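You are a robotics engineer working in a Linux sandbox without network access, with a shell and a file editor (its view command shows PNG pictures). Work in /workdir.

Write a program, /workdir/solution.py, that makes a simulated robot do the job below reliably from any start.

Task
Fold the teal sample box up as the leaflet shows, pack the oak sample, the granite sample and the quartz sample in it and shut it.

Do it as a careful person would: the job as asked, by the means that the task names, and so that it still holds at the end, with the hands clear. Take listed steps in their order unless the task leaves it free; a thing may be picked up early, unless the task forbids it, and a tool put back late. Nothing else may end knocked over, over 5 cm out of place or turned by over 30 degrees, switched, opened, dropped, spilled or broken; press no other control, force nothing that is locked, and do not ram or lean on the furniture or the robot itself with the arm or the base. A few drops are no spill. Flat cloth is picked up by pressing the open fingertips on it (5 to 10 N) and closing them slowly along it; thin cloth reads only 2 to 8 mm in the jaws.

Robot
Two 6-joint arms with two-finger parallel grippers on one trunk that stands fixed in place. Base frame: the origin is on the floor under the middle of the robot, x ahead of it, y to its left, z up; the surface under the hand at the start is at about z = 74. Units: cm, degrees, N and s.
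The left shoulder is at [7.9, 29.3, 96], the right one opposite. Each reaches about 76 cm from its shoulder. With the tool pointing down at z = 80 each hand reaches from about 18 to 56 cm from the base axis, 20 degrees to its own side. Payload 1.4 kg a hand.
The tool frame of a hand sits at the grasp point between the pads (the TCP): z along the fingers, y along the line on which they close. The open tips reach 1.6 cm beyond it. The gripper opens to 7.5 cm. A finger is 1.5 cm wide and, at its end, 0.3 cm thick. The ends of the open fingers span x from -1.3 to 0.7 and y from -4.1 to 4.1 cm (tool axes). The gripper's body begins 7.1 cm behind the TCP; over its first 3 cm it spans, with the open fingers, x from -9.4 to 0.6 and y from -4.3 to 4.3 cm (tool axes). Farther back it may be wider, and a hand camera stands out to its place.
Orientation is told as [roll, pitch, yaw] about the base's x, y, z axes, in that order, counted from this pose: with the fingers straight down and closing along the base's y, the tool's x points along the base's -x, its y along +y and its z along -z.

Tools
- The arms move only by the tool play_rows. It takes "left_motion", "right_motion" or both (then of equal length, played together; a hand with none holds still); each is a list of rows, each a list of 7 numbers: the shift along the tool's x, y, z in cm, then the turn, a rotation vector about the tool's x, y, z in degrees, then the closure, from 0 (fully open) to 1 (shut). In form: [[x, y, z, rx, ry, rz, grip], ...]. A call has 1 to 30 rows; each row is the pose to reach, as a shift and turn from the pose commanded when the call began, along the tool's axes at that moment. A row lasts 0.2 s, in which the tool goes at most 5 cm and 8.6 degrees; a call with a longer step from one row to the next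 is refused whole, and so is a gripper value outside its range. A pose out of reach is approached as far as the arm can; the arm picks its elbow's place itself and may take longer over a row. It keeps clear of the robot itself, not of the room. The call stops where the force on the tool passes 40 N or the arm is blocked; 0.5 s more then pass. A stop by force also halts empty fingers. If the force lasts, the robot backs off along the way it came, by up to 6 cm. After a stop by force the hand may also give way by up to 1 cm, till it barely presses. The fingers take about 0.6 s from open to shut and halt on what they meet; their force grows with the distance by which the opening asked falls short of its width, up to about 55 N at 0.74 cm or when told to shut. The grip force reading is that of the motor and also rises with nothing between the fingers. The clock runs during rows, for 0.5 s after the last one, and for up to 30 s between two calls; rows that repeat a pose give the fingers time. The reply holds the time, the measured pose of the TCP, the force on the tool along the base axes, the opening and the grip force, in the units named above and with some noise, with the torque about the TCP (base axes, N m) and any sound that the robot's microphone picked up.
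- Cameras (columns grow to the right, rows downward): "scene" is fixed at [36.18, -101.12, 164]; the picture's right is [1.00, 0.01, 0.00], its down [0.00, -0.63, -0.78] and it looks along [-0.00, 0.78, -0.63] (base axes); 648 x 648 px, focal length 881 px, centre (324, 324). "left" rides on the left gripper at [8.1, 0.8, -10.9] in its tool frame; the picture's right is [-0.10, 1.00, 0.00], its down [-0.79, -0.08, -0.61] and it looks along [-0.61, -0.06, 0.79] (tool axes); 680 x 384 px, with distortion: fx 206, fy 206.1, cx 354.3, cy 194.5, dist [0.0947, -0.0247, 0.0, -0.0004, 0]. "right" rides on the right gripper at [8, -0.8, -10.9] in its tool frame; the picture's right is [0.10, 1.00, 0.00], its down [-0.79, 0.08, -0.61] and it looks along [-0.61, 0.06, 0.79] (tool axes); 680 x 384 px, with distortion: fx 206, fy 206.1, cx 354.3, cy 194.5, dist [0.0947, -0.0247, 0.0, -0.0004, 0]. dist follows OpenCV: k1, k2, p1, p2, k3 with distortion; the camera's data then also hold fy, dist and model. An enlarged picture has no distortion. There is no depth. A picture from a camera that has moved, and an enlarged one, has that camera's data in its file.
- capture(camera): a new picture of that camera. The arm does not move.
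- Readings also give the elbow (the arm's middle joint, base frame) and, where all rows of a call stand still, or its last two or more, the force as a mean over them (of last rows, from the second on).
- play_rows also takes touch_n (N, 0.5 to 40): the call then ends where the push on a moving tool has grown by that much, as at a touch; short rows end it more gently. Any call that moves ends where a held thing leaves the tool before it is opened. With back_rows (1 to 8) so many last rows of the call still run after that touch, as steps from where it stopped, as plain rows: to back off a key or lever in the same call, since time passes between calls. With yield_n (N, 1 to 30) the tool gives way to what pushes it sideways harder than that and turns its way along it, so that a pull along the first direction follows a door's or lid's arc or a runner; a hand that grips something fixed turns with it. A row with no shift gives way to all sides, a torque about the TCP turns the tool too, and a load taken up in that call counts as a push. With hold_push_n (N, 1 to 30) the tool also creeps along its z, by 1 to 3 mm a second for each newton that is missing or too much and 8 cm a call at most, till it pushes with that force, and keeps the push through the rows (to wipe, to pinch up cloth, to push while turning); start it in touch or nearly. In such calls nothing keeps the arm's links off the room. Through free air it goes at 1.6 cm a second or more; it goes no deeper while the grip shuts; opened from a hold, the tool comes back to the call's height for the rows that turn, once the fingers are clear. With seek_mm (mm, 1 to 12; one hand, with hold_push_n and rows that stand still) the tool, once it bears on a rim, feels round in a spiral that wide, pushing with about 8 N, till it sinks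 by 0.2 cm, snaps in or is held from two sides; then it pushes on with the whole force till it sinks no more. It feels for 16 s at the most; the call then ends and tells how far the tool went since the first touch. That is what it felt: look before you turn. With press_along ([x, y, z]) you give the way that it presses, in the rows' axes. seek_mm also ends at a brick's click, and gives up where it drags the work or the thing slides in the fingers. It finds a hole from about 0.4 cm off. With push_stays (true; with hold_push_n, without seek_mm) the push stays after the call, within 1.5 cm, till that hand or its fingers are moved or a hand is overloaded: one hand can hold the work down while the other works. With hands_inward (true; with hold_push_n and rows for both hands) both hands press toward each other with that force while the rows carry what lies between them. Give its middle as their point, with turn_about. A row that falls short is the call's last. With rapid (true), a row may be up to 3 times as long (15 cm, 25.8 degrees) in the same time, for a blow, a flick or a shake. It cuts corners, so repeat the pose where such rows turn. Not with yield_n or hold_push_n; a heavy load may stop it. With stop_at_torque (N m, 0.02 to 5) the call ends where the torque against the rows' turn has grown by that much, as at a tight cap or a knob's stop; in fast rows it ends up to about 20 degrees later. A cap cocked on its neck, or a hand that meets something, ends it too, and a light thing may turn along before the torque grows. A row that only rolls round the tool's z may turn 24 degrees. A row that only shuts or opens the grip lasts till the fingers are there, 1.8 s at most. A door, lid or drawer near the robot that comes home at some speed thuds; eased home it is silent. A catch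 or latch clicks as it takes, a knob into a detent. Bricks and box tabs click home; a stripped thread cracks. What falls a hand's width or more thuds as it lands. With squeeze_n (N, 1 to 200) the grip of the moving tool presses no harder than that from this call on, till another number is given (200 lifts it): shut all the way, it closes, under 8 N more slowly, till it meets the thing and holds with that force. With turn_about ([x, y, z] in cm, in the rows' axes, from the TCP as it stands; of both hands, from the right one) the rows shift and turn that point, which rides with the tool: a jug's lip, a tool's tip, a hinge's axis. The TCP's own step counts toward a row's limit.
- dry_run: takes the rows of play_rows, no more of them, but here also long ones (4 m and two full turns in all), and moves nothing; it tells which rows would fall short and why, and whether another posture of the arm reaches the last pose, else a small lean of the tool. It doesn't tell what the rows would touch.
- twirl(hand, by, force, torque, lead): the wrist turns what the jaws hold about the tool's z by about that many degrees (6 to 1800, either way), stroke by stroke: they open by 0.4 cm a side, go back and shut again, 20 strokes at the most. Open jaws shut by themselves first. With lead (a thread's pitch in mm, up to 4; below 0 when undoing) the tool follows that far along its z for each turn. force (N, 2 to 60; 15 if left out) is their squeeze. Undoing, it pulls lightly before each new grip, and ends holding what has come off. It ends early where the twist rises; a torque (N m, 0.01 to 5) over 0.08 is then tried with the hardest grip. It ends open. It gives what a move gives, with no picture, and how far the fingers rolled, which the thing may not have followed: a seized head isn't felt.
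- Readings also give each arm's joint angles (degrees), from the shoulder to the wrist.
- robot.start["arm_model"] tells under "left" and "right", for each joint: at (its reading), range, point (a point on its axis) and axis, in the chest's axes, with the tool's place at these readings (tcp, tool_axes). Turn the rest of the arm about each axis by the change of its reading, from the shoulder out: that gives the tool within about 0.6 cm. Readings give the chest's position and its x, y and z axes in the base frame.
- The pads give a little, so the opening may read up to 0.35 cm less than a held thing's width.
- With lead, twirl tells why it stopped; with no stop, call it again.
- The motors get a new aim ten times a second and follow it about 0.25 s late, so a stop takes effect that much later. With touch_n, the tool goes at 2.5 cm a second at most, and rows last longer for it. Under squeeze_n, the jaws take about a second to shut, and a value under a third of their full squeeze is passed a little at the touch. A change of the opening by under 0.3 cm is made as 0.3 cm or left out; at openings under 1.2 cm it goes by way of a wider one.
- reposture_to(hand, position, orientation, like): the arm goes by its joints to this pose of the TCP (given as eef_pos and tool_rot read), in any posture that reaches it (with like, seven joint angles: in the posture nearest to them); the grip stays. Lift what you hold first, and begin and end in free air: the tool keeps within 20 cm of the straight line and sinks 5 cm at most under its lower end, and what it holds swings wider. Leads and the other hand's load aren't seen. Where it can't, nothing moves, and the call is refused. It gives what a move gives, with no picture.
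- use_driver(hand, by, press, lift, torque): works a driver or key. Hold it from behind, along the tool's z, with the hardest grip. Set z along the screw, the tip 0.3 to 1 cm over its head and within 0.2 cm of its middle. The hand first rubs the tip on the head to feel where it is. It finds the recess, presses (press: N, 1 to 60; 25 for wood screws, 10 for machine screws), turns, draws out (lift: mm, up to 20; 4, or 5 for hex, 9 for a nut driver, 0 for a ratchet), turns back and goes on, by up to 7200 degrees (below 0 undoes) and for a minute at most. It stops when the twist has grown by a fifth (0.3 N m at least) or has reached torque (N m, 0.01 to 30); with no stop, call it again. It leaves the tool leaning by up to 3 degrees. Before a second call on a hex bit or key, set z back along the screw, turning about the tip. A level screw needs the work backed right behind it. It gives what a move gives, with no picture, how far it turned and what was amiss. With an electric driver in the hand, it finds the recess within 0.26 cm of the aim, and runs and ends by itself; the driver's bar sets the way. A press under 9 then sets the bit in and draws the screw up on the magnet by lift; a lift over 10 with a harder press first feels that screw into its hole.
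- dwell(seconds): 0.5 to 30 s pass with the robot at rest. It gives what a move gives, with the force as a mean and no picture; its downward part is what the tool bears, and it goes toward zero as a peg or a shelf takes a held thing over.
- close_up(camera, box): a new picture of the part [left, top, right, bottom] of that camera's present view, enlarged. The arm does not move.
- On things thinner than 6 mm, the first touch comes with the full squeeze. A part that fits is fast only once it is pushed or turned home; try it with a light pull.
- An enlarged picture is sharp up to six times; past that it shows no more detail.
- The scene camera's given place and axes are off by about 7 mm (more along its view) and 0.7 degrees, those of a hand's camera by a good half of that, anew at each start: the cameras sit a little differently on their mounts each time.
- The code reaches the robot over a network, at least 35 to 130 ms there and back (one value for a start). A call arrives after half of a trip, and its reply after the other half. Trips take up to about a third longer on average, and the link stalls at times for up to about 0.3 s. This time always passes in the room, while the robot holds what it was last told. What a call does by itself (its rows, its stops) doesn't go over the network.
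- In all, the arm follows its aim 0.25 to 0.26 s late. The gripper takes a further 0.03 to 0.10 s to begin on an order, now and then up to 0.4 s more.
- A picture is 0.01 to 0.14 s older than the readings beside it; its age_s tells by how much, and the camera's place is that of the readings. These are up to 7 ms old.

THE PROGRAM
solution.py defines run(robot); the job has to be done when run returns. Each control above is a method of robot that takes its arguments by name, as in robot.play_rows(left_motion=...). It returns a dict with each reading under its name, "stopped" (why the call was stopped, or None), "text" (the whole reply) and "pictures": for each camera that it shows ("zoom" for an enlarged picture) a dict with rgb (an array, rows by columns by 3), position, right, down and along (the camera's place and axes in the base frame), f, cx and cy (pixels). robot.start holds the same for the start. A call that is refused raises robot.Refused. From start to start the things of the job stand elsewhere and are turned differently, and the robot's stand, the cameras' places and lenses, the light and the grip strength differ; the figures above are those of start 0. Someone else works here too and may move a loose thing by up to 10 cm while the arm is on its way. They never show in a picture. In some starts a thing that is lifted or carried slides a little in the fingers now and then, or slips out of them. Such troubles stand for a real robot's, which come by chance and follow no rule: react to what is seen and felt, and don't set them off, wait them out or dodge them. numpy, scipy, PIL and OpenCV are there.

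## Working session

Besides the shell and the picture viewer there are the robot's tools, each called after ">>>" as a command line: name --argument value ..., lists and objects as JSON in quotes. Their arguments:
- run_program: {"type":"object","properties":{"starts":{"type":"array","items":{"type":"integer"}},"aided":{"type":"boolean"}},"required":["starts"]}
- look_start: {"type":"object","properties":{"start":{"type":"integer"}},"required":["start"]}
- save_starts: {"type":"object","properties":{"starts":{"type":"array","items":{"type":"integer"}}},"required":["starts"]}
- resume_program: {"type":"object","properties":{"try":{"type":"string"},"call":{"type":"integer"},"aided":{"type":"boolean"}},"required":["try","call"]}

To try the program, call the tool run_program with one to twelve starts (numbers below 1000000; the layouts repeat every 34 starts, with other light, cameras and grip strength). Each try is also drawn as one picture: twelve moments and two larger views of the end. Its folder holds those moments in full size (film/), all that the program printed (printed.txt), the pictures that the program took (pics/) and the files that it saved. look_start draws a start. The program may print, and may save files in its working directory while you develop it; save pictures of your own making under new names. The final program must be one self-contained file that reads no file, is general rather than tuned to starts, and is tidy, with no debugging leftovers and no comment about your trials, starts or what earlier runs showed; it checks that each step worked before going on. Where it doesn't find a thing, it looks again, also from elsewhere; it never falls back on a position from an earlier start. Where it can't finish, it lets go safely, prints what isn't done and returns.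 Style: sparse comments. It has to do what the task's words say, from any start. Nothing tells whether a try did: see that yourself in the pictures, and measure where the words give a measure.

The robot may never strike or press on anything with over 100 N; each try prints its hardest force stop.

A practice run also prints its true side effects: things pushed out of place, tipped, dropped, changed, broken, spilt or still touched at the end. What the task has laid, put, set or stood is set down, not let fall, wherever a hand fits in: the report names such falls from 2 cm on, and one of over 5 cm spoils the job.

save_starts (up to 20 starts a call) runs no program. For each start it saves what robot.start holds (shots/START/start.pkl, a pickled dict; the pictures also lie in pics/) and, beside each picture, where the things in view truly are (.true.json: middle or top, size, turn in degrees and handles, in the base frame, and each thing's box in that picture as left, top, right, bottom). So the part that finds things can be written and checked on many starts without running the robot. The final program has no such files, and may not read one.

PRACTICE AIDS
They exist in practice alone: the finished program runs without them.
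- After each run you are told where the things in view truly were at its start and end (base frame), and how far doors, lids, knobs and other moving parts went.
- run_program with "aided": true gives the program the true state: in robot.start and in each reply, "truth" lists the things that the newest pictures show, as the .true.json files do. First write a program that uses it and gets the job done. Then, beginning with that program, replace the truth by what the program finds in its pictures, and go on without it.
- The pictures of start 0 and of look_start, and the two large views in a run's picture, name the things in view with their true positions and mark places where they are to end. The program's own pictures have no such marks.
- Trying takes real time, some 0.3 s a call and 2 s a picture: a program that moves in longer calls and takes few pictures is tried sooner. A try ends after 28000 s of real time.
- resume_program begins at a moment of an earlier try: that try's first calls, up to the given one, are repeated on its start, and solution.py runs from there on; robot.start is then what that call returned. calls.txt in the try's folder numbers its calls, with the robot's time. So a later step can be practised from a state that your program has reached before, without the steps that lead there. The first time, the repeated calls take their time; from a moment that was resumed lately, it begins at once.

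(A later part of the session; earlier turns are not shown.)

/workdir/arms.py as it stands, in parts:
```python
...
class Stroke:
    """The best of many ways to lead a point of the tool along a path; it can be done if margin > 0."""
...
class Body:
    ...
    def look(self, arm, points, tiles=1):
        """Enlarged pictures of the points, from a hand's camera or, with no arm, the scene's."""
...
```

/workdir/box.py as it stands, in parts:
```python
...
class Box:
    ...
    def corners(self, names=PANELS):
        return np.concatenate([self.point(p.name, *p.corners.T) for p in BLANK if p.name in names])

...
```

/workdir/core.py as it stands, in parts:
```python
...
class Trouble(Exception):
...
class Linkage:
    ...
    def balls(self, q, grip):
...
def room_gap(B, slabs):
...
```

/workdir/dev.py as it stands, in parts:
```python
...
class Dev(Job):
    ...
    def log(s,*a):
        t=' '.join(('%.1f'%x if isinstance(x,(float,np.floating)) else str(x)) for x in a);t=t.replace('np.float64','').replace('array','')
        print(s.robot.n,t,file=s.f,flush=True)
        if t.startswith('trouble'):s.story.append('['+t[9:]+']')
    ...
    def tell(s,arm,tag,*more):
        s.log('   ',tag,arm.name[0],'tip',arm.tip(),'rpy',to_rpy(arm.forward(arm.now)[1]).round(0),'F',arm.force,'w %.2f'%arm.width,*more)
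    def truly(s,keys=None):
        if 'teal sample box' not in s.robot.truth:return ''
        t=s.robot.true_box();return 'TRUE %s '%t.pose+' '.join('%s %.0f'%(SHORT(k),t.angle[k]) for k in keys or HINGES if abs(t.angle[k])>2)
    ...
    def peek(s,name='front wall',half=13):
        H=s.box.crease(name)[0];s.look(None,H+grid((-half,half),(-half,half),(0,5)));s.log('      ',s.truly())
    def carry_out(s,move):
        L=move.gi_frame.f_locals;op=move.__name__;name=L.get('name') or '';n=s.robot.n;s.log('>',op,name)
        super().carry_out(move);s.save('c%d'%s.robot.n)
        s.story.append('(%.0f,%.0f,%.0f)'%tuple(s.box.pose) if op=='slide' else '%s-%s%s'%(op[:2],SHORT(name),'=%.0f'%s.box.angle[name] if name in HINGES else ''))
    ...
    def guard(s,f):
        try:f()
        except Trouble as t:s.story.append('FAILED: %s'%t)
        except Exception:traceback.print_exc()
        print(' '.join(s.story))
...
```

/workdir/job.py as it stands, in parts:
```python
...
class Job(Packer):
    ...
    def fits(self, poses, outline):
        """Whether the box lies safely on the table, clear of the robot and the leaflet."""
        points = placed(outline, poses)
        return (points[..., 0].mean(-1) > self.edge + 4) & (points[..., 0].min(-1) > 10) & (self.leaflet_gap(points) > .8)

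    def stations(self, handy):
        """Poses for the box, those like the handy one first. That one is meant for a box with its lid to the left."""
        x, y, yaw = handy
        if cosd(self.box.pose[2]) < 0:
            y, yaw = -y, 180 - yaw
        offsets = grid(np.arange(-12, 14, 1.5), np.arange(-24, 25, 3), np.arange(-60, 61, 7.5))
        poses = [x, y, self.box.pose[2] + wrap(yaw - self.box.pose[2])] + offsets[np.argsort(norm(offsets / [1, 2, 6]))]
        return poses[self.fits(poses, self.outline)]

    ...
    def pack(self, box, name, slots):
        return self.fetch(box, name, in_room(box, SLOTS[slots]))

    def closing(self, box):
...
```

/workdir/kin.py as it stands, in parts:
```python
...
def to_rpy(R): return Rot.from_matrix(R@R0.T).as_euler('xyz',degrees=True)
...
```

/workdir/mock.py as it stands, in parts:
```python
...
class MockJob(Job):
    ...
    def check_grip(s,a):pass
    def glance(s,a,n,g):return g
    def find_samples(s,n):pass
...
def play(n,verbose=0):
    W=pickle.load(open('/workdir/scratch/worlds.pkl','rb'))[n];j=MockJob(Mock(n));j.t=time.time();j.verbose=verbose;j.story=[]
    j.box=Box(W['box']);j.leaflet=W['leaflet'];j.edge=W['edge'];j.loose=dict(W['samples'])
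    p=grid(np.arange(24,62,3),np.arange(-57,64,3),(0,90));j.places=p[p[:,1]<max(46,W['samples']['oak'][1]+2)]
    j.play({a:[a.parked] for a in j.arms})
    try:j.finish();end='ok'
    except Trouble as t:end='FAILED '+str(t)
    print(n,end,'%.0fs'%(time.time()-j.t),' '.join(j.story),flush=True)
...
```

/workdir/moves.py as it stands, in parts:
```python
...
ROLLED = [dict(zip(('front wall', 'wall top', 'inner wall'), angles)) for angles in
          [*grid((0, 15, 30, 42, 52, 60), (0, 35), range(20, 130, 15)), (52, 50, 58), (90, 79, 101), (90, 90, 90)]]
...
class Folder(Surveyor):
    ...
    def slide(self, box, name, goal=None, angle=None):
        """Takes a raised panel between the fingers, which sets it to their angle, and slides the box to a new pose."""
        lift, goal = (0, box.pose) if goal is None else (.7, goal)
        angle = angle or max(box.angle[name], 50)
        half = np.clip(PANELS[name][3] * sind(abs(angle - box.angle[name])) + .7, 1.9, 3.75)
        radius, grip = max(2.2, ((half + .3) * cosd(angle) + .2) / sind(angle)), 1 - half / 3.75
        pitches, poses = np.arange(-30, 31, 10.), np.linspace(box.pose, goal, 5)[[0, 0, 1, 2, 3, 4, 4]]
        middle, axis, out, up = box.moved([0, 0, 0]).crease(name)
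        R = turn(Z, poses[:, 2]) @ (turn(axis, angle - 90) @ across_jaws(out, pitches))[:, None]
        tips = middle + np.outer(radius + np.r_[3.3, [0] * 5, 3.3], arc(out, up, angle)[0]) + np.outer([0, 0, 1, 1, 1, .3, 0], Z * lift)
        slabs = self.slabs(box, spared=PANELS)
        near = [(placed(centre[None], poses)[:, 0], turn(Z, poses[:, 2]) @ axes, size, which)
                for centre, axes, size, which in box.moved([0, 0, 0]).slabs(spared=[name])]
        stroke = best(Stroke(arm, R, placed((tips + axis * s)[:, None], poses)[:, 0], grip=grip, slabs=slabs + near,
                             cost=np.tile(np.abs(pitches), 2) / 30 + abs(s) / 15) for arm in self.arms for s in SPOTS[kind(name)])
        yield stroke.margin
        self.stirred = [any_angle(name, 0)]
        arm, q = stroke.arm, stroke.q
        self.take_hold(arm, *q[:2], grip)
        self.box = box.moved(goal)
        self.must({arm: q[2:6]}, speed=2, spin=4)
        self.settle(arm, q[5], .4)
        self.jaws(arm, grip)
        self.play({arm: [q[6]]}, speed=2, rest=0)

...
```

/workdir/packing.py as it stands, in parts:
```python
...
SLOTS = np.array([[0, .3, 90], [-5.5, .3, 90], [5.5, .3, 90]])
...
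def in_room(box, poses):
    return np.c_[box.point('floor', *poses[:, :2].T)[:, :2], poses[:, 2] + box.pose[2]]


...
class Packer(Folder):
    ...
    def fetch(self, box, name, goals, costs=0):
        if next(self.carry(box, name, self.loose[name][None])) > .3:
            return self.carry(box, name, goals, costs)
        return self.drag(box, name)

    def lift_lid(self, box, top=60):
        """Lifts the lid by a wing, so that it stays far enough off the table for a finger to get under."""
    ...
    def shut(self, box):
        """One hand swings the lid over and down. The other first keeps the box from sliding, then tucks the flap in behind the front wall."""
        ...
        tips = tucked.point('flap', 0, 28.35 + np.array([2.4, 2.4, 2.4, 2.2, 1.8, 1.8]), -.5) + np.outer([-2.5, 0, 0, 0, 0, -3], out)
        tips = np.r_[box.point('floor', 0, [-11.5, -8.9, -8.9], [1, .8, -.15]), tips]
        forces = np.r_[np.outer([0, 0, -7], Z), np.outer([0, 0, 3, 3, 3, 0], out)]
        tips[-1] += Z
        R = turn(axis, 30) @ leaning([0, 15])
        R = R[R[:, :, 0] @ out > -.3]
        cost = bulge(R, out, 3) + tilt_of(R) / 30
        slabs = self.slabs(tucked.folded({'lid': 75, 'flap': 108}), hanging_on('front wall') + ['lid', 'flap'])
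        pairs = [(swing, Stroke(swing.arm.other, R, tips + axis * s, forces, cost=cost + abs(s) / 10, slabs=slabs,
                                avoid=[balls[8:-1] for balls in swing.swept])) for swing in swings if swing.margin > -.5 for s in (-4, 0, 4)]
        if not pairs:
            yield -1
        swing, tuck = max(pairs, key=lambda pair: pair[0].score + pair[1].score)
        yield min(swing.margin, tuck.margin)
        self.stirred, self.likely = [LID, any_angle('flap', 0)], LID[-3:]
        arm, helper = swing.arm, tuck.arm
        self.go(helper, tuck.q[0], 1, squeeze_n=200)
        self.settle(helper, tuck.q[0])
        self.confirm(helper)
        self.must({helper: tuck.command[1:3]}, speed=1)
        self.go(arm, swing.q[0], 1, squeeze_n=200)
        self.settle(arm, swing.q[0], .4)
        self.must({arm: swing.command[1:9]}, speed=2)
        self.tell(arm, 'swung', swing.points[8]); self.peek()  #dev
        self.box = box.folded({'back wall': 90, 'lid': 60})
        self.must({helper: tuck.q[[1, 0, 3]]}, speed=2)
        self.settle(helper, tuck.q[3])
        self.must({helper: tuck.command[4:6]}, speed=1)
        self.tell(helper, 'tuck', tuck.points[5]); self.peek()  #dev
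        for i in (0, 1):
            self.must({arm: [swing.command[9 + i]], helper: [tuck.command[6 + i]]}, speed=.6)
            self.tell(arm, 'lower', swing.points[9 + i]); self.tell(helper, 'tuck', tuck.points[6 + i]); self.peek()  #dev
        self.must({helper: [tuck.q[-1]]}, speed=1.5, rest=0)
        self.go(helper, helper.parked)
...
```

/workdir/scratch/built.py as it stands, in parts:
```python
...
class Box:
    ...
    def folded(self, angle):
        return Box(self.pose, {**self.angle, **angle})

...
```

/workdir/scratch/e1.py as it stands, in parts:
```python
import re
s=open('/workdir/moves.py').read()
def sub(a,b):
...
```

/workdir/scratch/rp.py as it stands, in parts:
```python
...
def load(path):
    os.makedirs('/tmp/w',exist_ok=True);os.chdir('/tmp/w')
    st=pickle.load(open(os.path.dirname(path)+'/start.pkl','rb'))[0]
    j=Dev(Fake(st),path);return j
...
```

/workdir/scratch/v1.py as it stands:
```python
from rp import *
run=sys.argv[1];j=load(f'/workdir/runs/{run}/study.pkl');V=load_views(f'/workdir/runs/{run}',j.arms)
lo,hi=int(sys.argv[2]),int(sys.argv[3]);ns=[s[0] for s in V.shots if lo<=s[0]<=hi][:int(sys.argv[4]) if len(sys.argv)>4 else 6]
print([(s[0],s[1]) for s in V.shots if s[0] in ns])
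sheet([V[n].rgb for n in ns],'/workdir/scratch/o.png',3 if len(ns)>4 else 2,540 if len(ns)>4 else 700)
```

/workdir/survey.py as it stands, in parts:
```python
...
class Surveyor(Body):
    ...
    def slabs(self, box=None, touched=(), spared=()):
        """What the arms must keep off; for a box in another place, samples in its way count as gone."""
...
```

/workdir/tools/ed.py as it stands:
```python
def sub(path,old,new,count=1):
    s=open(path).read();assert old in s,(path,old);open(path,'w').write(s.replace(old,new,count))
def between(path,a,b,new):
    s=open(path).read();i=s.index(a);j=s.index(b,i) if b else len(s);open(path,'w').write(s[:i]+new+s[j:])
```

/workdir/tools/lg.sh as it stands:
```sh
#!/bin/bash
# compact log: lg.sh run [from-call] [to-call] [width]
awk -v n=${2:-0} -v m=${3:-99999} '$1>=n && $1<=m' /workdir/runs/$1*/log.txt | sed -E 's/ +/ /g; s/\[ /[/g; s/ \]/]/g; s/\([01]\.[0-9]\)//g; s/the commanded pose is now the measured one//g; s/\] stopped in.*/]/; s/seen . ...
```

View /workdir/scratch/o.png

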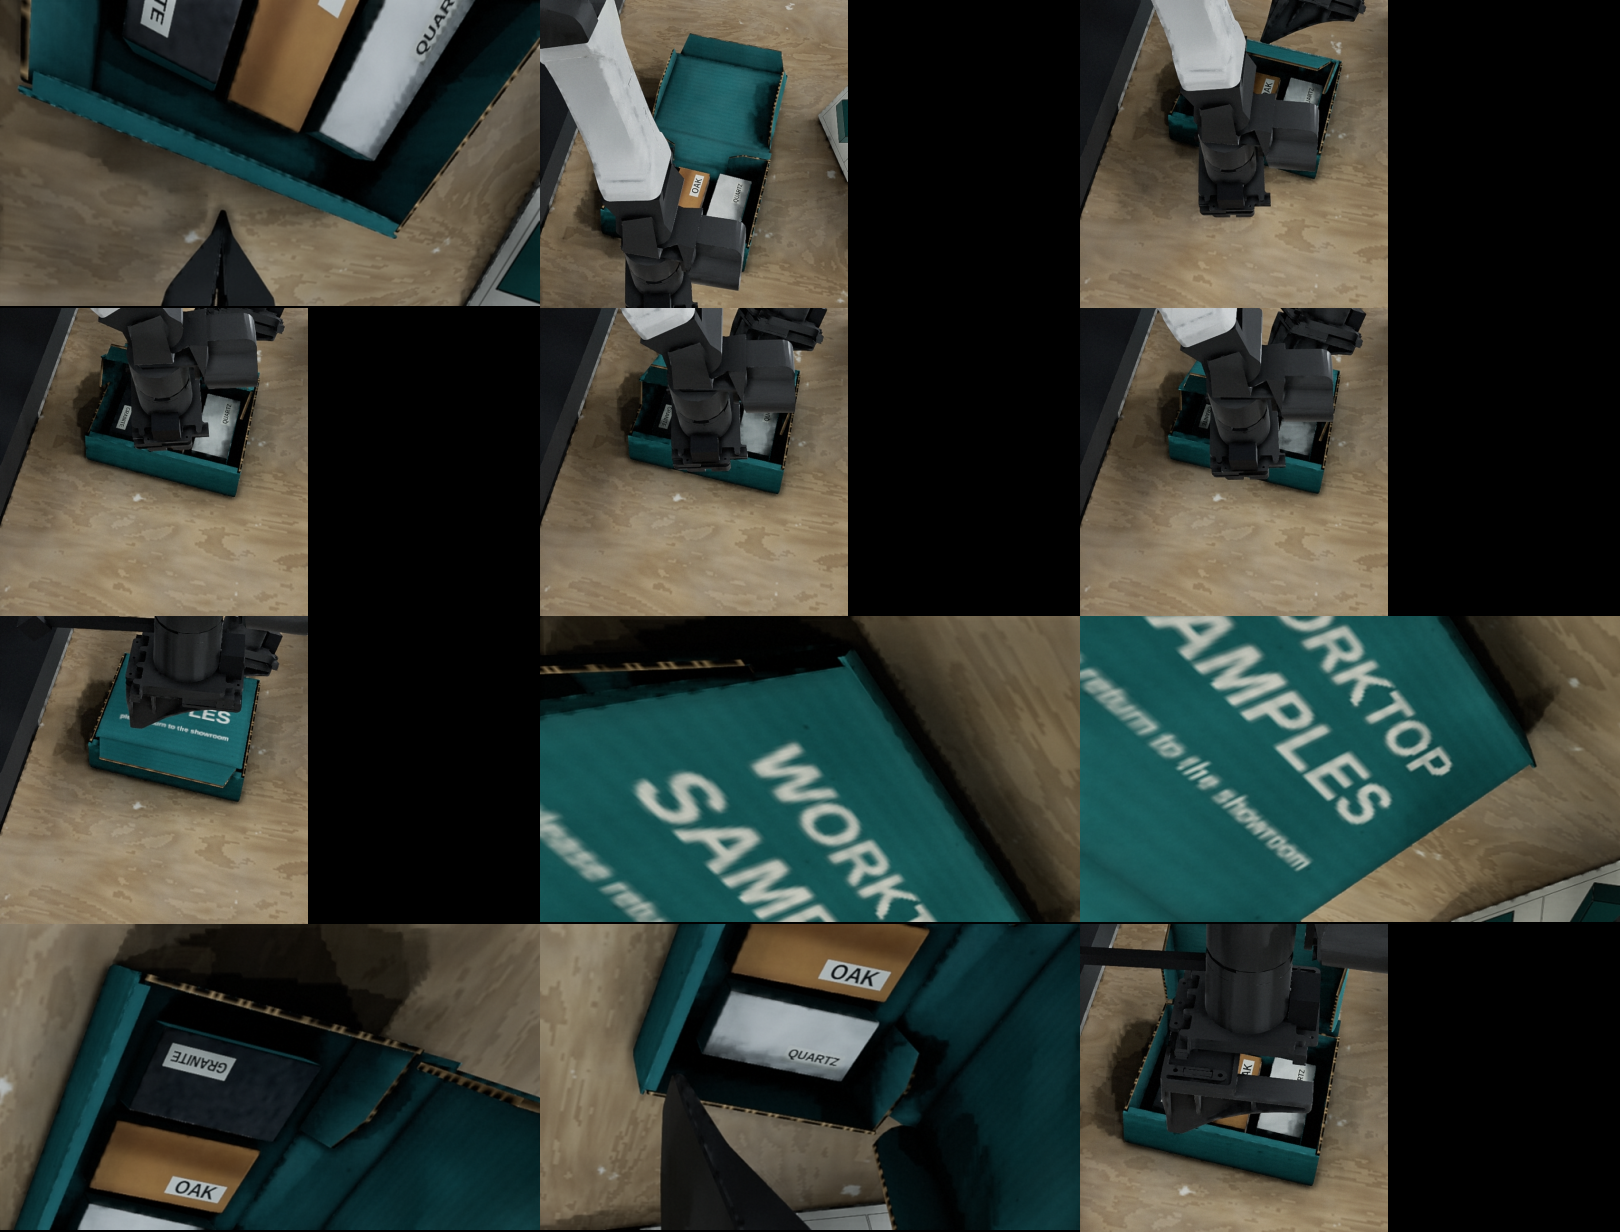

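```bash
cd /workdir; cat box.py | sed -n 1,60p; python - <<'E'
import sys;sys.path.insert(0,'tools')
from ed import *
sub('job.py','''        return self.fetch(box, name, in_room(box, SLOTS[slots]))
''','''        move = self.fetch(box, name, in_room(box, SLOTS[slots]))
        return move if self.support(box) > 0 else iter([-1])
''')
sub('packing.py','''    def glance(''','''    def support(self, box):
        """By how much the samples in the box would lie over the table, so that they cannot tip it off."""
        return in_room(box, SLOTS)[:, 0].min() - self.edge - 1

    def glance(''')
sub('packing.py',"        yield min(swing.margin, tuck.margin)","        yield min(swing.margin, tuck.margin, self.support(box) + 1)")
sub('moves.py','''        yield stroke.margin
        self.stirred, self.likely = [ROLLED], ROLLED[-3:]''','''        yield min(stroke.margin, stroke.points[0, 0] - self.edge)
        self.stirred, self.likely = [ROLLED], ROLLED[-3:]''')
sub('job.py',"        return poses[self.fits(poses, self.outline)]","        return poses[self.fits(poses, self.outline)]")
E
cat > solution.py <<'E'
import sys;sys.path.insert(0,'/workdir')
from dev import *
class D(Dev):
    def must(s,paths,*g,**o):
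        (arm,p),*_=paths.items()
        if len(p)==8 and o=={'speed':2}:
            for i in range(8):
                super().must({arm:p[i:i+1]},rest=0,speed=2);s.tell(arm,'sw',i)
                if i>2:s.peek('back wall',16)
            s.look(arm.other,s.box.corners());s.log(s.truly())
            raise Trouble('stop')
        super().must(paths,*g,**o)
def run(robot):
    j=D(robot,'/workdir/runs/100_start141/c779.pkl')
    def f():
        j.peek('back wall',25)
        m=j.lift_lid(j.box);next(m);j.carry_out(m)
        m=j.shut(j.box);next(m);next(m,None)
    j.guard(f)
E
cat tools/mockall.sh tools/mshow.sh; (for n in 20 30 10 18; do python mock.py $n | tail -1; done > scratch/ma.txt 2>&1 &) ; (for n in 3 7 23 27; do python mock.py $n | tail -1; done > scratch/mb.txt 2>&1 &) ; cd scratch; python v1.py 100_start141 812 820 4
```

```text
from core import *

# ---- The box: u runs to its right, v toward its lid

CARD = 0.3
# name: parent, middle of the crease and outward heading on the flat blank, length, half the extent along the crease
PANELS = {
    'floor': (None, (0, -8.15), 90, 16.3, 9.65),
    'left side': ('floor', (-9.65, 0), 180, 4.95, 7.81),
    'right side': ('floor', (9.65, 0), 0, 4.95, 7.81),
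    'left front ear': ('left side', (-12.2, -7.81), -90, 6.05, 2.22),
    'right front ear': ('right side', (12.2, -7.81), -90, 6.05, 2.22),
    'left back ear': ('left side', (-12.2, 7.81), 90, 5.65, 2.22),
    'right back ear': ('right side', (12.2, 7.81), 90, 5.65, 2.22),
    'front wall': ('floor', (0, -8.15), -90, 4.92, 9.8),
    'wall top': ('front wall', (0, -13.07), -90, .68, 9.4),
    'inner wall': ('wall top', (0, -13.75), -90, 4.8, 9.3),
    'back wall': ('floor', (0, 8.15), 90, 4.91, 9.65),
    'lid': ('back wall', (0, 13.06), 90, 15.29, 9.21),
    'left wing': ('lid', (-9.21, 21), 180, 4.05, 6.5),
    'right wing': ('lid', (9.21, 21), 0, 4.05, 6.5),
    'flap': ('lid', (0, 28.35), 90, 4.05, 8.4),
}
HINGES = list(PANELS)[1:]
# Convex pieces of the blank's right half
PIECES = [
    ('floor', [(9.65, -8.15), (9.65, 8.15)]),
    ('front wall', [(9.8, -13.07), (9.8, -8.15)]),
    ('wall top', [(9.42, -13.75), (9.42, -13.07)]),
    ('inner wall', [(9.15, -18.55), (9.42, -13.75)]),
    ('back wall', [(9.68, 8.15), (9.68, 13.06)]),
    ('lid', [(9.21, 13.06), (9.21, 28.35)]),
    ('flap', [(8.68, 28.35), (7.5, 32.4)]),
    ('inner wall', [(3.85, -18.87), (6.85, -18.87), (7.15, -18.55), (3.55, -18.55)]),
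    ('right side', [(9.65, -7.81), (14.6, -7.81), (14.6, 7.81), (9.65, 7.81)]),
    ('right front ear', [(10, -13.87), (13.5, -13.87), (14.43, -11.8), (14.43, -7.81), (10, -7.81)]),
    ('right back ear', [(10, 7.81), (14.43, 7.81), (14.43, 11.4), (13.5, 13.45), (10, 13.45)]),
    ('right wing', [(9.21, 13.62), (10.6, 14.2), (11.8, 15.45), (12.7, 16.9), (13.27, 18.1), (13.27, 26.1), (9.21, 27.75)]),
    ('slot', [(3.55, -7.68), (7.15, -7.68), (7.15, -7.32), (3.55, -7.32)]),
]


def lineage(name):
    return [] if name == 'floor' else [name] + lineage(PANELS[name][0])


class Piece:
    """A prism of card, with points along its cut edges."""

    def __init__(self, name, corners):
        self.teal = name != 'slot'
        self.name, half = name if self.teal else 'floor', CARD / 2 + .01 * (not self.teal)
        a = self.corners = np.c_[corners, np.zeros(len(corners))]
        b = np.roll(a, -1, 0)
        along = (b - a) / norm(b - a)[:, None]
        self.sides, self.middles = np.cross(along, Z), (a + b) / 2
        self.normals, self.offsets = np.vstack([Z, -Z, self.sides]), np.r_[half, half, dot(self.sides, a)]
        counts = np.ceil(norm(b - a) / .6).astype(int)
        rim = np.concatenate([p + np.outer(np.arange(.5, n) / n, q - p) for p, q, n in zip(a, b, counts)])
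        self.rim, self.along = np.r_[rim + half * Z, rim - half * Z], np.tile(np.repeat(along, counts, 0), (2, 1))
export OMP_NUM_THREADS=1 OPENBLAS_NUM_THREADS=1
cd /workdir; seq 0 33 | xargs -P2 -n1 timeout 900 python mock.py > scratch/mock.txt 2>&1; sort -n scratch/mock.txt
sort -n /workdir/scratch/mock.txt | sed -E 's/trouble: the finger slid off the [a-z]+ sample//g; s/ (cr|sw|tu)-[a-z]+//g; s/carry-(.)[a-z]+/c\1/g; s/<carry_out[^ ]*//g; s/ +/ /g; s/ co cg cq li- sh-$//' | cut -c1-${1:-260}
[(812, None), (816, None), (818, None), (820, None)]
```

>>> resume_program --try "100_start141" --call 779 --aided true

```text
start 141: the program ran to its end; ended at 1201 s after 45 calls; force stops 0; side effects: sample box front is still touched; sample box lid is still touched; sample box flap is still touched; picture: runs/101_start141/film.png
truly, at the start (base frame, cm): teal sample box middle [36.0, 3.3, 74.1], turned 34.0 degrees; oak sample middle [51.1, 39.6, 75.0], turned -116.0 degrees; teal sample box inside top [35.9, 3.4, 74.3], turned 34.0 degrees; granite sample middle [28.7, -29.3, 75.0], turned -96.0 degrees; quartz sample middle [19.8, -26.9, 75.0], turned 119.0 degrees; teal sample box back wall middle [30.0, 12.1, 74.1], turned to -0.0 degrees (shut 90.0, open 0.0); teal sample box left front ear middle [31.9, -12.4, 74.1], turned to -0.0 degrees (shut 90.0, open 0.0); teal sample box lid middle [24.4, 20.5, 74.1], turned to -0.0 degrees (shut 90.0, open 0.0); teal sample box right back ear middle [40.1, 18.8, 74.1], turned to 0.0 degrees (shut 90.0, open 0.0); teal sample box inner wall middle [45.0, -10.1, 74.1], turned to -0.0 degrees (shut 90.0, open 0.0); teal sample box left back ear middle [20.0, 5.3, 74.1], turned to 0.0 degrees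 (shut 90.0, open 0.0); teal sample box wall top middle [43.5, -7.8, 74.1], turned to -0.0 degrees (shut 90.0, open 0.0); teal sample box right lid wing middle [33.4, 26.9, 74.1], turned to 0.0 degrees (shut 90.0, open 0.0); teal sample box front wall middle [41.9, -5.5, 74.1], turned to -0.0 degrees (shut 90.0, open 0.0); teal sample box left lid wing middle [15.0, 14.5, 74.1], turned to 0.0 degrees (shut 90.0, open 0.0); teal sample box right side middle [46.0, 10.1, 74.1], turned to 0.0 degrees (shut 90.0, open 0.0)
truly, at the end (base frame, cm): teal sample box middle [33.8, -11.6, 74.1], turned -8.0 degrees; oak sample middle [33.6, -11.6, 75.3], turned 83.0 degrees; teal sample box inside top [33.9, -11.5, 74.3], turned -8.0 degrees; granite sample middle [28.4, -10.5, 75.3], turned -98.0 degrees; quartz sample middle [39.4, -11.8, 75.3], turned 82.0 degrees; teal sample box front wall middle [32.7, -19.7, 76.6], turned to 89.4 degrees (shut 90.0, open 0.0); teal sample box inner wall middle [32.8, -19.0, 76.6], turned to 86.9 degrees (shut 90.0, open 0.0); teal sample box lid middle [34.2, -8.9, 84.5], turned to 44.0 degrees (shut 90.0, open 0.0); teal sample box wall top middle [32.8, -19.4, 79.0], turned to 92.3 degrees (shut 90.0, open 0.0); teal sample box left front ear middle [26.1, -18.5, 76.6], turned to 89.6 degrees (shut 90.0, open 0.0); teal sample box right front ear middle [39.5, -20.3, 76.6], turned to 89.6 degrees (shut 90.0, open 0.0); teal sample box lid flap middle [33.2, -16.0, 90.8], turned to 18.5 degrees (shut 90.0, open 0.0); teal sample box right lid wing middle [42.8, -11.7, 83.4], turned to 98.3 degrees (shut 90.0, open 0.0); teal sample box left lid wing middle [24.9, -9.2, 83.4], turned to 89.5 degrees (shut 90.0, open 0.0); teal sample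 box back wall middle [34.9, -3.6, 76.6], turned to 90.6 degrees (shut 90.0, open 0.0); teal sample box right back ear middle [41.7, -5.0, 76.6], turned to 93.5 degrees (shut 90.0, open 0.0)
truly, parts that move: teal sample box back wall turns from 90 (shut) to 0 (open) degrees: -0 at the start, -0.6 to 90.6 on the way, 90.6 at the end; teal sample box left front ear turns from 90 (shut) to 0 (open) degrees: -0 at the start, -60.3 to 172 on the way, 89.6 at the end; teal sample box lid turns from 90 (shut) to 0 (open) degrees: -0 at the start, -0.1 to 44 on the way, 44 at the end; teal sample box right back ear turns from 90 (shut) to 0 (open) degrees: 0 at the start, -71.8 to 172 on the way, 93.5 at the end; teal sample box inner wall turns from 90 (shut) to 0 (open) degrees: -0 at the start, -0.1 to 110.7 on the way, 86.9 at the end; teal sample box left back ear turns from 90 (shut) to 0 (open) degrees: 0 at the start, -67.7 to 172 on the way, 92.8 at the end; teal sample box wall top turns from 90 (shut) to 0 (open) degrees: -0 at the start, -0.1 to 97.7 on the way, 92.3 at the end; teal sample box right lid wing turns from 90 (shut) to 0 (open) degrees: 0 at the start, 0 to 172 on the way, 98.3 at the end
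li- FAILED: stop
```

```bash
cd /workdir; bash tools/lg.sh 101 0 9999 200; cat scratch/ma.txt scratch/mb.txt | cut -c1-500
```

```text
780 TRUE [33.9 -10.6 -7.] ls 89 rs 89 lfe 90 rfe 90 fw 89 wt 92 iw 87 lw 95 rw 98 f 66
789 grip r tip [27.9 14.4 75.9] rpy [-0. -10. 83.] F [-0.6 -0.8 0.8] w 0.25 [27.9 14.2 75.8]
801 seen TRUE [33.9 -10.7 -7.] ls 89 rs 89 lfe 90 rfe 90 lbe 93 rbe 94 fw 89 wt 92 iw 87 bw 9 l 3 lw 90 rw 98 f 66
811 sw l tip [37.5 17. 75.9] rpy [-30. 26. 10.] F [1.7 -0.5 -0.5] w 0.00 0
812 sw l tip [37.1 11.9 85.3] rpy [-28. 25. 11.] F [1. -0.6 -1.1] w 0.00 1
813 sw l tip [35.7 3.9 89.2] rpy [-24. 25. 12.] F [1.3 0.9 -0.9] w 0.00 2
814 sw l tip [34.9 -2.4 89.9] rpy [-23. 23. 13.] F [-0.8 1.4 0.1] w 0.00 3
815 TRUE [33.8 -11.6 -8.] ls 89 rs 89 lfe 90 rfe 90 lbe 93 rbe 94 fw 89 wt 92 iw 87 bw 9 l 19 lw 90 rw 98 f 66
816 sw l tip [34.5 -6. 88.2] rpy [-23. 23. 13.] F [-1.8 2.4 0.2] w 0.00 4
817 TRUE [33.8 -11.6 -8.] ls 89 rs 89 lfe 90 rfe 90 lbe 93 rbe 94 fw 89 wt 92 iw 87 bw 91 l 18 lw 90 rw 98 f 66
818 sw l tip [34.2 -7.8 86.6] rpy [-23. 23. 13.] F [-0.6 2.1 0.6] w 0.00 5
819 TRUE [33.8 -11.6 -8.] ls 89 rs 89 lfe 90 rfe 90 lbe 93 rbe 94 fw 89 wt 92 iw 87 bw 91 l 32 lw 90 rw 98 f 66
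820 sw l tip [34.1 -8.9 85.8] rpy [-23. 23. 13.] F [-1.9 3.7 2.5] w 0.00 6
821 TRUE [33.8 -11.6 -8.] ls 89 rs 89 lfe 90 rfe 90 lbe 93 rbe 94 fw 89 wt 92 iw 87 bw 91 l 40 lw 90 rw 98 f 42
822 sw l tip [34. -9.4 85.3] rpy [-22. 24. 14.] F [-0.7 5.4 8.4] w 0.00 7
823 TRUE [33.8 -11.6 -8.] ls 89 rs 89 lfe 90 rfe 90 lbe 93 rbe 94 fw 89 wt 92 iw 87 bw 91 l 44 lw 90 rw 98 f 18
824 TRUE [33.8 -11.6 -8.] ls 89 rs 89 lfe 90 rfe 90 lbe 93 rbe 94 fw 89 wt 92 iw 87 bw 91 l 44 lw 90 rw 98 f 18
20 ok 71s cr-ls sw-ls cr-rs sw-rs tu-lfe carry-oak (38,3,0) tu-rfe cr-iw ro- tu-lbe (36,-3,-12) tu-rbe cr-rw sw-rw (36,-5,-33) cr-lw sw-lw cr-f sw-f (41,-2,-5) carry-oak carry-granite trouble: the finger slid off the quartz sample dr-q carry-quartz li- sh-
30 ok 123s cr-ls sw-ls cr-rs carry-granite (39,0,22) sw-rs tu-rfe (40,0,-15) tu-lfe cr-iw ro- tu-lbe (36,-3,-5) tu-rbe cr-rw sw-rw (35,-11,-26) cr-lw sw-lw cr-f sw-f (38,-2,-5) carry-oak carry-granite trouble: the finger slid off the quartz sample dr-q trouble: the finger slid off the quartz sample dr-q carry-quartz li- sh-
10 ok 125s cr-iw (39,0,158) cr-ls sw-ls (40,0,143) cr-rs sw-rs carry-granite (38,-3,188) tu-lfe (40,0,195) tu-rfe ro- tu-rbe (38,0,178) tu-lbe cr-lw sw-lw (35,5,206) cr-rw sw-rw cr-f sw-f trouble: the finger slid off the oak sample dr-o carry-oak carry-granite trouble: the finger slid off the quartz sample dr-q carry-quartz li- sh-
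18 ok 131s carry-granite cr-iw (39,0,22) cr-rs sw-rs (40,0,37) cr-ls sw-ls (38,3,0) tu-rfe (41,0,-8) tu-lfe ro- tu-lbe (36,-3,-5) tu-rbe cr-rw sw-rw (35,-11,-26) cr-lw sw-lw cr-f sw-f (38,-2,-5) trouble: the finger slid off the oak sample dr-o carry-oak carry-granite trouble: the finger slid off the quartz sample dr-q trouble: the finger slid off the quartz sample dr-q carry-quartz li- sh-
3 ok 120s cr-ls sw-ls cr-rs sw-rs carry-granite (38,-3,188) tu-lfe carry-quartz (41,0,195) tu-rfe cr-iw ro- tu-rbe (38,0,178) tu-lbe cr-lw sw-lw (35,8,213) cr-rw sw-rw cr-f sw-f (38,2,185) carry-oak carry-granite carry-quartz li- sh-
7 ok 106s cr-rs cr-ls sw-ls (39,0,22) sw-rs tu-rfe (40,0,-15) tu-lfe cr-iw (39,2,18) ro- tu-lbe (36,-3,-5) tu-rbe cr-rw sw-rw (35,-11,-26) cr-lw sw-lw cr-f sw-f (38,-2,-5) carry-oak carry-granite carry-quartz li- sh-
23 ok 171s cr-rs cr-f (39,0,22) sw-rs (40,0,37) cr-ls sw-ls (38,3,0) tu-rfe carry-oak (41,0,-15) tu-lfe cr-iw ro- tu-lbe (36,-3,-5) tu-rbe cr-rw sw-rw (35,-11,-26) cr-lw sw-lw sw-f (38,-2,-5) carry-oak carry-granite carry-quartz li- sh-
27 ok 98s carry-oak cr-f (39,0,22) cr-rs sw-rs (40,0,37) cr-ls sw-ls (38,3,0) tu-rfe (41,0,-8) tu-lfe cr-iw ro- tu-lbe (36,-3,-5) tu-rbe cr-rw sw-rw (35,-11,-26) cr-lw sw-lw sw-f (38,-2,-5) carry-oak carry-granite carry-quartz li- sh-
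```

```bash
cd /workdir; sed -n 60,127p box.py | grep -n "def slabs" -A16; grep -n "def room_gap" -A14 *.py | cut -c1-190; grep -n "^ALL\|^BONES\|^HAND\|CAMERA\|def balls" -A1 core.py | cut -c1-220; cat tools/build.py; cat scratch/rp.py; grep -n "def to_rpy" -A4 kin.py
```

```text
59:    def slabs(self, touched=(), spared=()):
60-        """The panels that stand up, each with the balls of the arm that must keep off it."""
61-        found = []
62-        for name, (_, middle, out, length, half) in PANELS.items():
63-            R, t = self.frame(name)
64-            centre = t + apply(R, [*middle, 0] + heading(out) * length / 2)
65-            axes, size = R @ turn(Z, out), np.array([length / 2, half, CARD / 2])
66-            if name not in spared and np.max(centre[..., 2] + np.abs(axes[..., 2, :]) @ size) > TABLE + .6:
67-                found.append((centre, axes, size, BULK if name in touched else ALL))
68-        return found
core.py:278:def room_gap(B, slabs):
core.py-279-    gap = (B[..., 2] - TABLE - RADII)[..., BULK].min(-1)
core.py-280-    for centre, axes, size, which in slabs:
core.py-281-        local = (B - centre[..., None, :]) @ axes
core.py-282-        d = np.abs(local[..., which, :]) - size
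core.py-283-        a, b = (local[..., ends[which[BONES].all(0)], :] for ends in BONES)
core.py-284-        share = a[..., 2] / (a[..., 2] - b[..., 2] + 1e-9)
core.py-285-        pierced = np.where(np.abs(share - .5) < .5, (np.abs(a + share[..., None] * (b - a)) - size)[..., :2].max(-1) - .5, np.inf)
core.py-286-        gap = np.minimum(gap, np.minimum(pierced.min(-1), (norm(np.maximum(d, 0)) + np.minimum(d.max(-1), 0) - RADII[which]).min(-1)))
core.py-287-    return gap
85:ALL = np.ones(len(RADII), bool)
86-BULK = ~np.isin(np.arange(len(RADII)), [i + first for i in (0, 1, 2, 5) for first in (0, len(FINGER))])
87:BONES = np.array([(i + first, j + first) for first in (0, len(FINGER)) for i, j in ((0, 4), (0, 5), (5, 7), (7, 10))] + [(31, 34)]).T
88-OUTLINE = np.array([[x, side * (.22 + .2 * h), -h] for h in np.arange(0, 4.4, .25) for x in (.65, -.6 - .93 * h) for side in (1, -1)])
--
167:    def balls(self, q, grip):
168-        p, R, points, axes = self.chain(q)
"""Concatenates the modules into a self-contained program.  python tools/build.py [out]"""
import re,sys
out=[]
for name in 'core box sight room arms survey moves packing job'.split():
    lines=[l for l in open(f'/workdir/{name}.py').read().split('\n') if not l.rstrip().endswith('#dev') and not re.match(r'from \w+ import \*',l)]
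    out.append('\n'.join(lines).strip('\n'))
open(sys.argv[1] if len(sys.argv)>1 else '/workdir/solution.py','w').write('\n\n\n'.join(out)+'\n')
import sys;sys.path.insert(0,'/workdir')
from dev import *
import os
class Fake:
    Refused=Exception
    def __init__(s,start): s.start=start
def load(path):
    os.makedirs('/tmp/w',exist_ok=True);os.chdir('/tmp/w')
    st=pickle.load(open(os.path.dirname(path)+'/start.pkl','rb'))[0]
    j=Dev(Fake(st),path);return j
NAMES=sum([[k]*len(v) for k,v in SHELL.items()],[])+['finger2']*len(SHELL['finger'])
def tg(B):
    d = np.abs(B - [0, 0, 82.4]) - [15.5, 43.2, 2.8]
    return (norm(np.maximum(d, 0)) + np.minimum(d.max(-1), 0) - SHELL_RADII) - 0.7
5:def to_rpy(R): return Rot.from_matrix(R@R0.T).as_euler('xyz',degrees=True)
6-def rot(a,deg):
7-    a=np.asarray(a,float); x,y,z=a/np.linalg.norm(a); t=np.radians(deg)
8-    K=np.array([[0,-z,y],[z,0,-x],[-y,x,0]])
9-    return np.eye(3)+np.sin(t)*K+(1-np.cos(t))*K@K
```

```bash
cd /workdir; python - <<'E'
import sys;sys.path.insert(0,'tools')
from ed import *
sub('packing.py','''        pairs = [(swing, Stroke(''','''        for passing in (25, 38, 50, 62):
            slabs += tucked.folded({'lid': np.repeat([passing, 0], [3, 6]), 'flap': flap}).slabs(spared=set(PANELS) - {'flap'})
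        pairs = [(swing, Stroke(''')
sub('packing.py','''        self.box = box.folded({'back wall': 90, 'lid': 60})
''','''        if arm.tip()[2] > swing.points[8, 2] + 1.4:
            self.play({arm: swing.q[7:3:-1]}, speed=2)
            raise Trouble('the lid caught on something')
        self.box = box.folded({'back wall': 90, 'lid': 60})
''')
E
cat > scratch/s1.py <<'E'
from rp import *
for p in ('100_start141/c801','100_start160/c811','100_start153/c951'):
    j=load(f'/workdir/runs/{p}.pkl');t=time.time();m=j.shut(j.box);g=next(m);L=m.gi_frame.f_locals;tk=L['tuck']
    fl=L['tucked'];gaps=[room_gap(tk.arm.balls(tk.q[2],1),fl.folded({'lid':a,'flap':L['flap']}).slabs(spared=set(PANELS)-{'flap'})) for a in (25,38,50,62)]
    print(p,'%.1f %.1f %.1f'%(g,L['swing'].margin,tk.margin),tk.arm.name,to_rpy(tk.R[0]),np.array(gaps),'%.1fs'%(time.time()-t))
E
cd scratch; python s1.py; cd ..; grep -h swung runs/0[89]*/log.txt runs/10*/log.txt | sed -E 's/ +/ /g' | cut -c1-130
```

```text
100_start141/c801 1.4 1.4 1.7 right [ 29.4   6.3 -18.3] [1.2 1.2 1.2 1.2] 1.0s
100_start160/c811 1.4 1.4 2.0 left [-33.8  -3.7  25.2] [1.5 1.5 1.5 1.5] 1.1s
100_start153/c951 1.2 1.2 2.1 left [-32.7  -1.4  24.4] [1.5 1.5 1.5 1.5] 1.1s
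674 swung r tip [34.8 8.7 83.6] rpy [ 5. 20. -59.] F [-0.6 -0.5 1.6] w 0.00 [35.2 8.8 83.3]
700 swung r tip [34.7 9.5 83. ] rpy [ 3. 5. -60.] F [-0.1 -0.5 0.3] w 0.00 [35.1 9.6 83.3]
712 swung l tip [35. -8.2 83.3] rpy [-3. 3. 61.] F [-0.2 3. 1.9] w 0.00 [34.9 -9.5 83.3]
781 swung l tip [ 32.1 -15.6 83.5] rpy [-12. 3. 41.] F [-1.2 1.9 0.9] w 0.00 [ 32.4 -15.7 83.3]
870 swung l tip [37.4 -2. 83.6] rpy [13. 22. 79.] F [-1.5 1. 1.6] w 0.00 [37.6 -2.1 83.3]
1089 swung r tip [34.5 7.2 83.9] rpy [ 2. 20. -59.] F [ 0.3 -0.3 1.8] w 0.00 [34.6 7.2 83.3]
835 swung l tip [ 34.4 -10.3 83.5] rpy [-5. 20. 59.] F [-1.1 1.2 1.4] w 0.00 [ 34.8 -10. 83.3]
791 swung r tip [34.8 6.7 83.7] rpy [ 2. 21. -59.] F [ 1.2 -0.1 1.8] w 0.00 [34.9 6.5 83.3]
916 swung l tip [ 34.8 -11.9 84. ] rpy [-2. 21. 59.] F [ 0.4 -0. 2. ] w 0.00 [ 34.7 -11.6 83.3]
770 swung l tip [35.4 -4.9 83.7] rpy [-9. 19. 58.] F [-1.2 1.2 2. ] w 0.00 [35.8 -4.9 83.3]
1041 swung r tip [37.7 -0.8 83.5] rpy [ 11. 17. -58.] F [-0.6 -0.7 1.6] w 0.00 [38.1 -0.8 83.3]
1107 swung l tip [35.2 -8.6 83.7] rpy [-8. 18. 59.] F [0.4 1.8 2.3] w 0.00 [35.1 -9.2 83.3]
1132 swung l tip [ 34.7 -10.3 84. ] rpy [-8. 20. 58.] F [-0.3 0.8 2.7] w 0.00 [ 34.9 -10.1 83.3]
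1178 swung l tip [37.6 -2.7 84.1] rpy [-10. 19. 58.] F [-0.6 1.5 2.5] w 0.00 [37.8 -2.5 83.3]
1204 swung l tip [37.8 -3.6 83.9] rpy [-15. 15. 38.] F [-1.3 1.7 2. ] w 0.00 [38. -3.5 83.3]
1229 swung l tip [41.9 -4.9 84.1] rpy [-15. 15. 38.] F [-0.5 1.1 2.6] w 0.00 [42. -4.8 83.3]
1273 swung l tip [37.4 -1.8 83.6] rpy [ 2. 5. 59.] F [-1.8 2.7 2. ] w 0.00 [37.5 -2.6 83.3]
1298 swung l tip [37. -3.6 83.9] rpy [-18. 10. 18.] F [-2. 1.5 2.6] w 0.00 [37.3 -3.6 83.3]
1323 swung l tip [36.8 -4.5 83.8] rpy [-29. 2. 22.] F [-1.1 1.3 2.5] w 0.00 [37.2 -4.4 83.3]
1349 swung l tip [37.3 -5.4 84.3] rpy [-36. 4. -1.] F [0. 0.1 3. ] w 0.00 [37.3 -5. 83.3]
1391 swung l tip [34. -2.4 83.9] rpy [-12. 18. 58.] F [-0.8 1.1 2.5] w 0.00 [34.1 -2.3 83.3]
1424 swung l tip [33.9 -3. 83.6] rpy [-17. 12. 38.] F [-0.7 1.6 2.1] w 0.00 [34.1 -3.2 83.3]
1458 swung l tip [38. -2.2 83.4] rpy [-3. 3. 60.] F [-1. 2.8 1.3] w 0.00 [38.1 -2.9 83.3]
1491 swung l tip [37.9 -2.7 83.7] rpy [-12. 17. 58.] F [-0.7 1.5 2.1] w 0.00 [38.2 -2.9 83.3]
1525 swung l tip [38. -2.3 83.2] rpy [-18. 3. 62.] F [-0.4 2.4 1.3] w 0.00 [38.2 -3. 83.3]
1576 swung l tip [36.4 -2.2 83.7] rpy [-33. 7. 19.] F [-0.3 1.1 2.2] w 0.00 [36.7 -2.2 83.3]
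1601 swung l tip [36.5 -2.6 83.9] rpy [ 3. 26. 58.] F [-1.4 1.3 2.2] w 0.00 [36.6 -2.5 83.3]
1633 swung l tip [36.5 -2. 83.7] rpy [-14. 15. 38.] F [-1.4 1.5 1.8] w 0.00 [36.8 -2.2 83.3]
1667 swung l tip [36.3 -2. 83.5] rpy [-18. 9. 19.] F [-0.8 1.9 2. ] w 0.00 [36.7 -2.2 83.3]
1725 swung l tip [37.2 0.9 83.6] rpy [-9. 18. 59.] F [-0.6 1.2 1.4] w 0.00 [37.5 0.6 83.3]
1759 swung l tip [32.8 1.4 83.2] rpy [-23. 4. 42.] F [-1.1 1.4 2.4] w 0.00 [33.5 0.9 83.3]
1792 swung l tip [37.2 1.2 83.5] rpy [-8. 3. 61.] F [0. 1.9 1.9] w 0.00 [37.4 0.7 83.3]
1847 swung l tip [34.3 -0.5 83.1] rpy [-20. 11. 60.] F [-1.3 1.7 1.7] w 0.00 [35. -1.1 83.3]
1881 swung l tip [38.8 -1. 83.7] rpy [-1. 5. 60.] F [-0.4 1.6 2.4] w 0.00 [38.9 -1.5 83.3]
1913 swung l tip [42.8 -1.6 83.7] rpy [-14. 15. 38.] F [-0.9 1.6 1.5] w 0.00 [43. -1.9 83.3]
1947 swung l tip [42.5 -1.4 83.5] rpy [-8. 19. 59.] F [-1.1 1.8 1.7] w 0.00 [43. -1.8 83.3]
2000 swung l tip [37.2 -3.9 83.6] rpy [-10. 17. 58.] F [-0.4 1.4 2.1] w 0.00 [37.5 -4.3 83.3]
2033 swung l tip [37.3 -3.5 83.2] rpy [-9. 2. 61.] F [-1.1 2.6 1.5] w 0.00 [37.4 -4.5 83.3]
2067 swung l tip [37.2 -4.1 83.7] rpy [-34. 11. 16.] F [-1.4 1.8 1.9] w 0.00 [37.4 -4.4 83.3]
811 swung l tip [34. -9.3 85.4] rpy [-22. 24. 14.] F [-0.8 6.1 7.3] w 0.00 [ 34. -10.3 83.3]
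844 swung l tip [34.1 -7.3 84.9] rpy [ 9. 4. 60.] F [ 0.2 12.1 9.6] w 0.00 [ 33.9 -12.4 83.3]
961 swung r tip [38. 2.4 83.6] rpy [ 11. 18. -58.] F [-0.7 -1.1 1.8] w 0.00 [38.3 2.2 83.3]
821 swung r tip [37. 4.1 83.6] rpy [-12. 22. -79.] F [-0.8 -1.1 1.7] w 0.00 [37.2 4.3 83.3]
```

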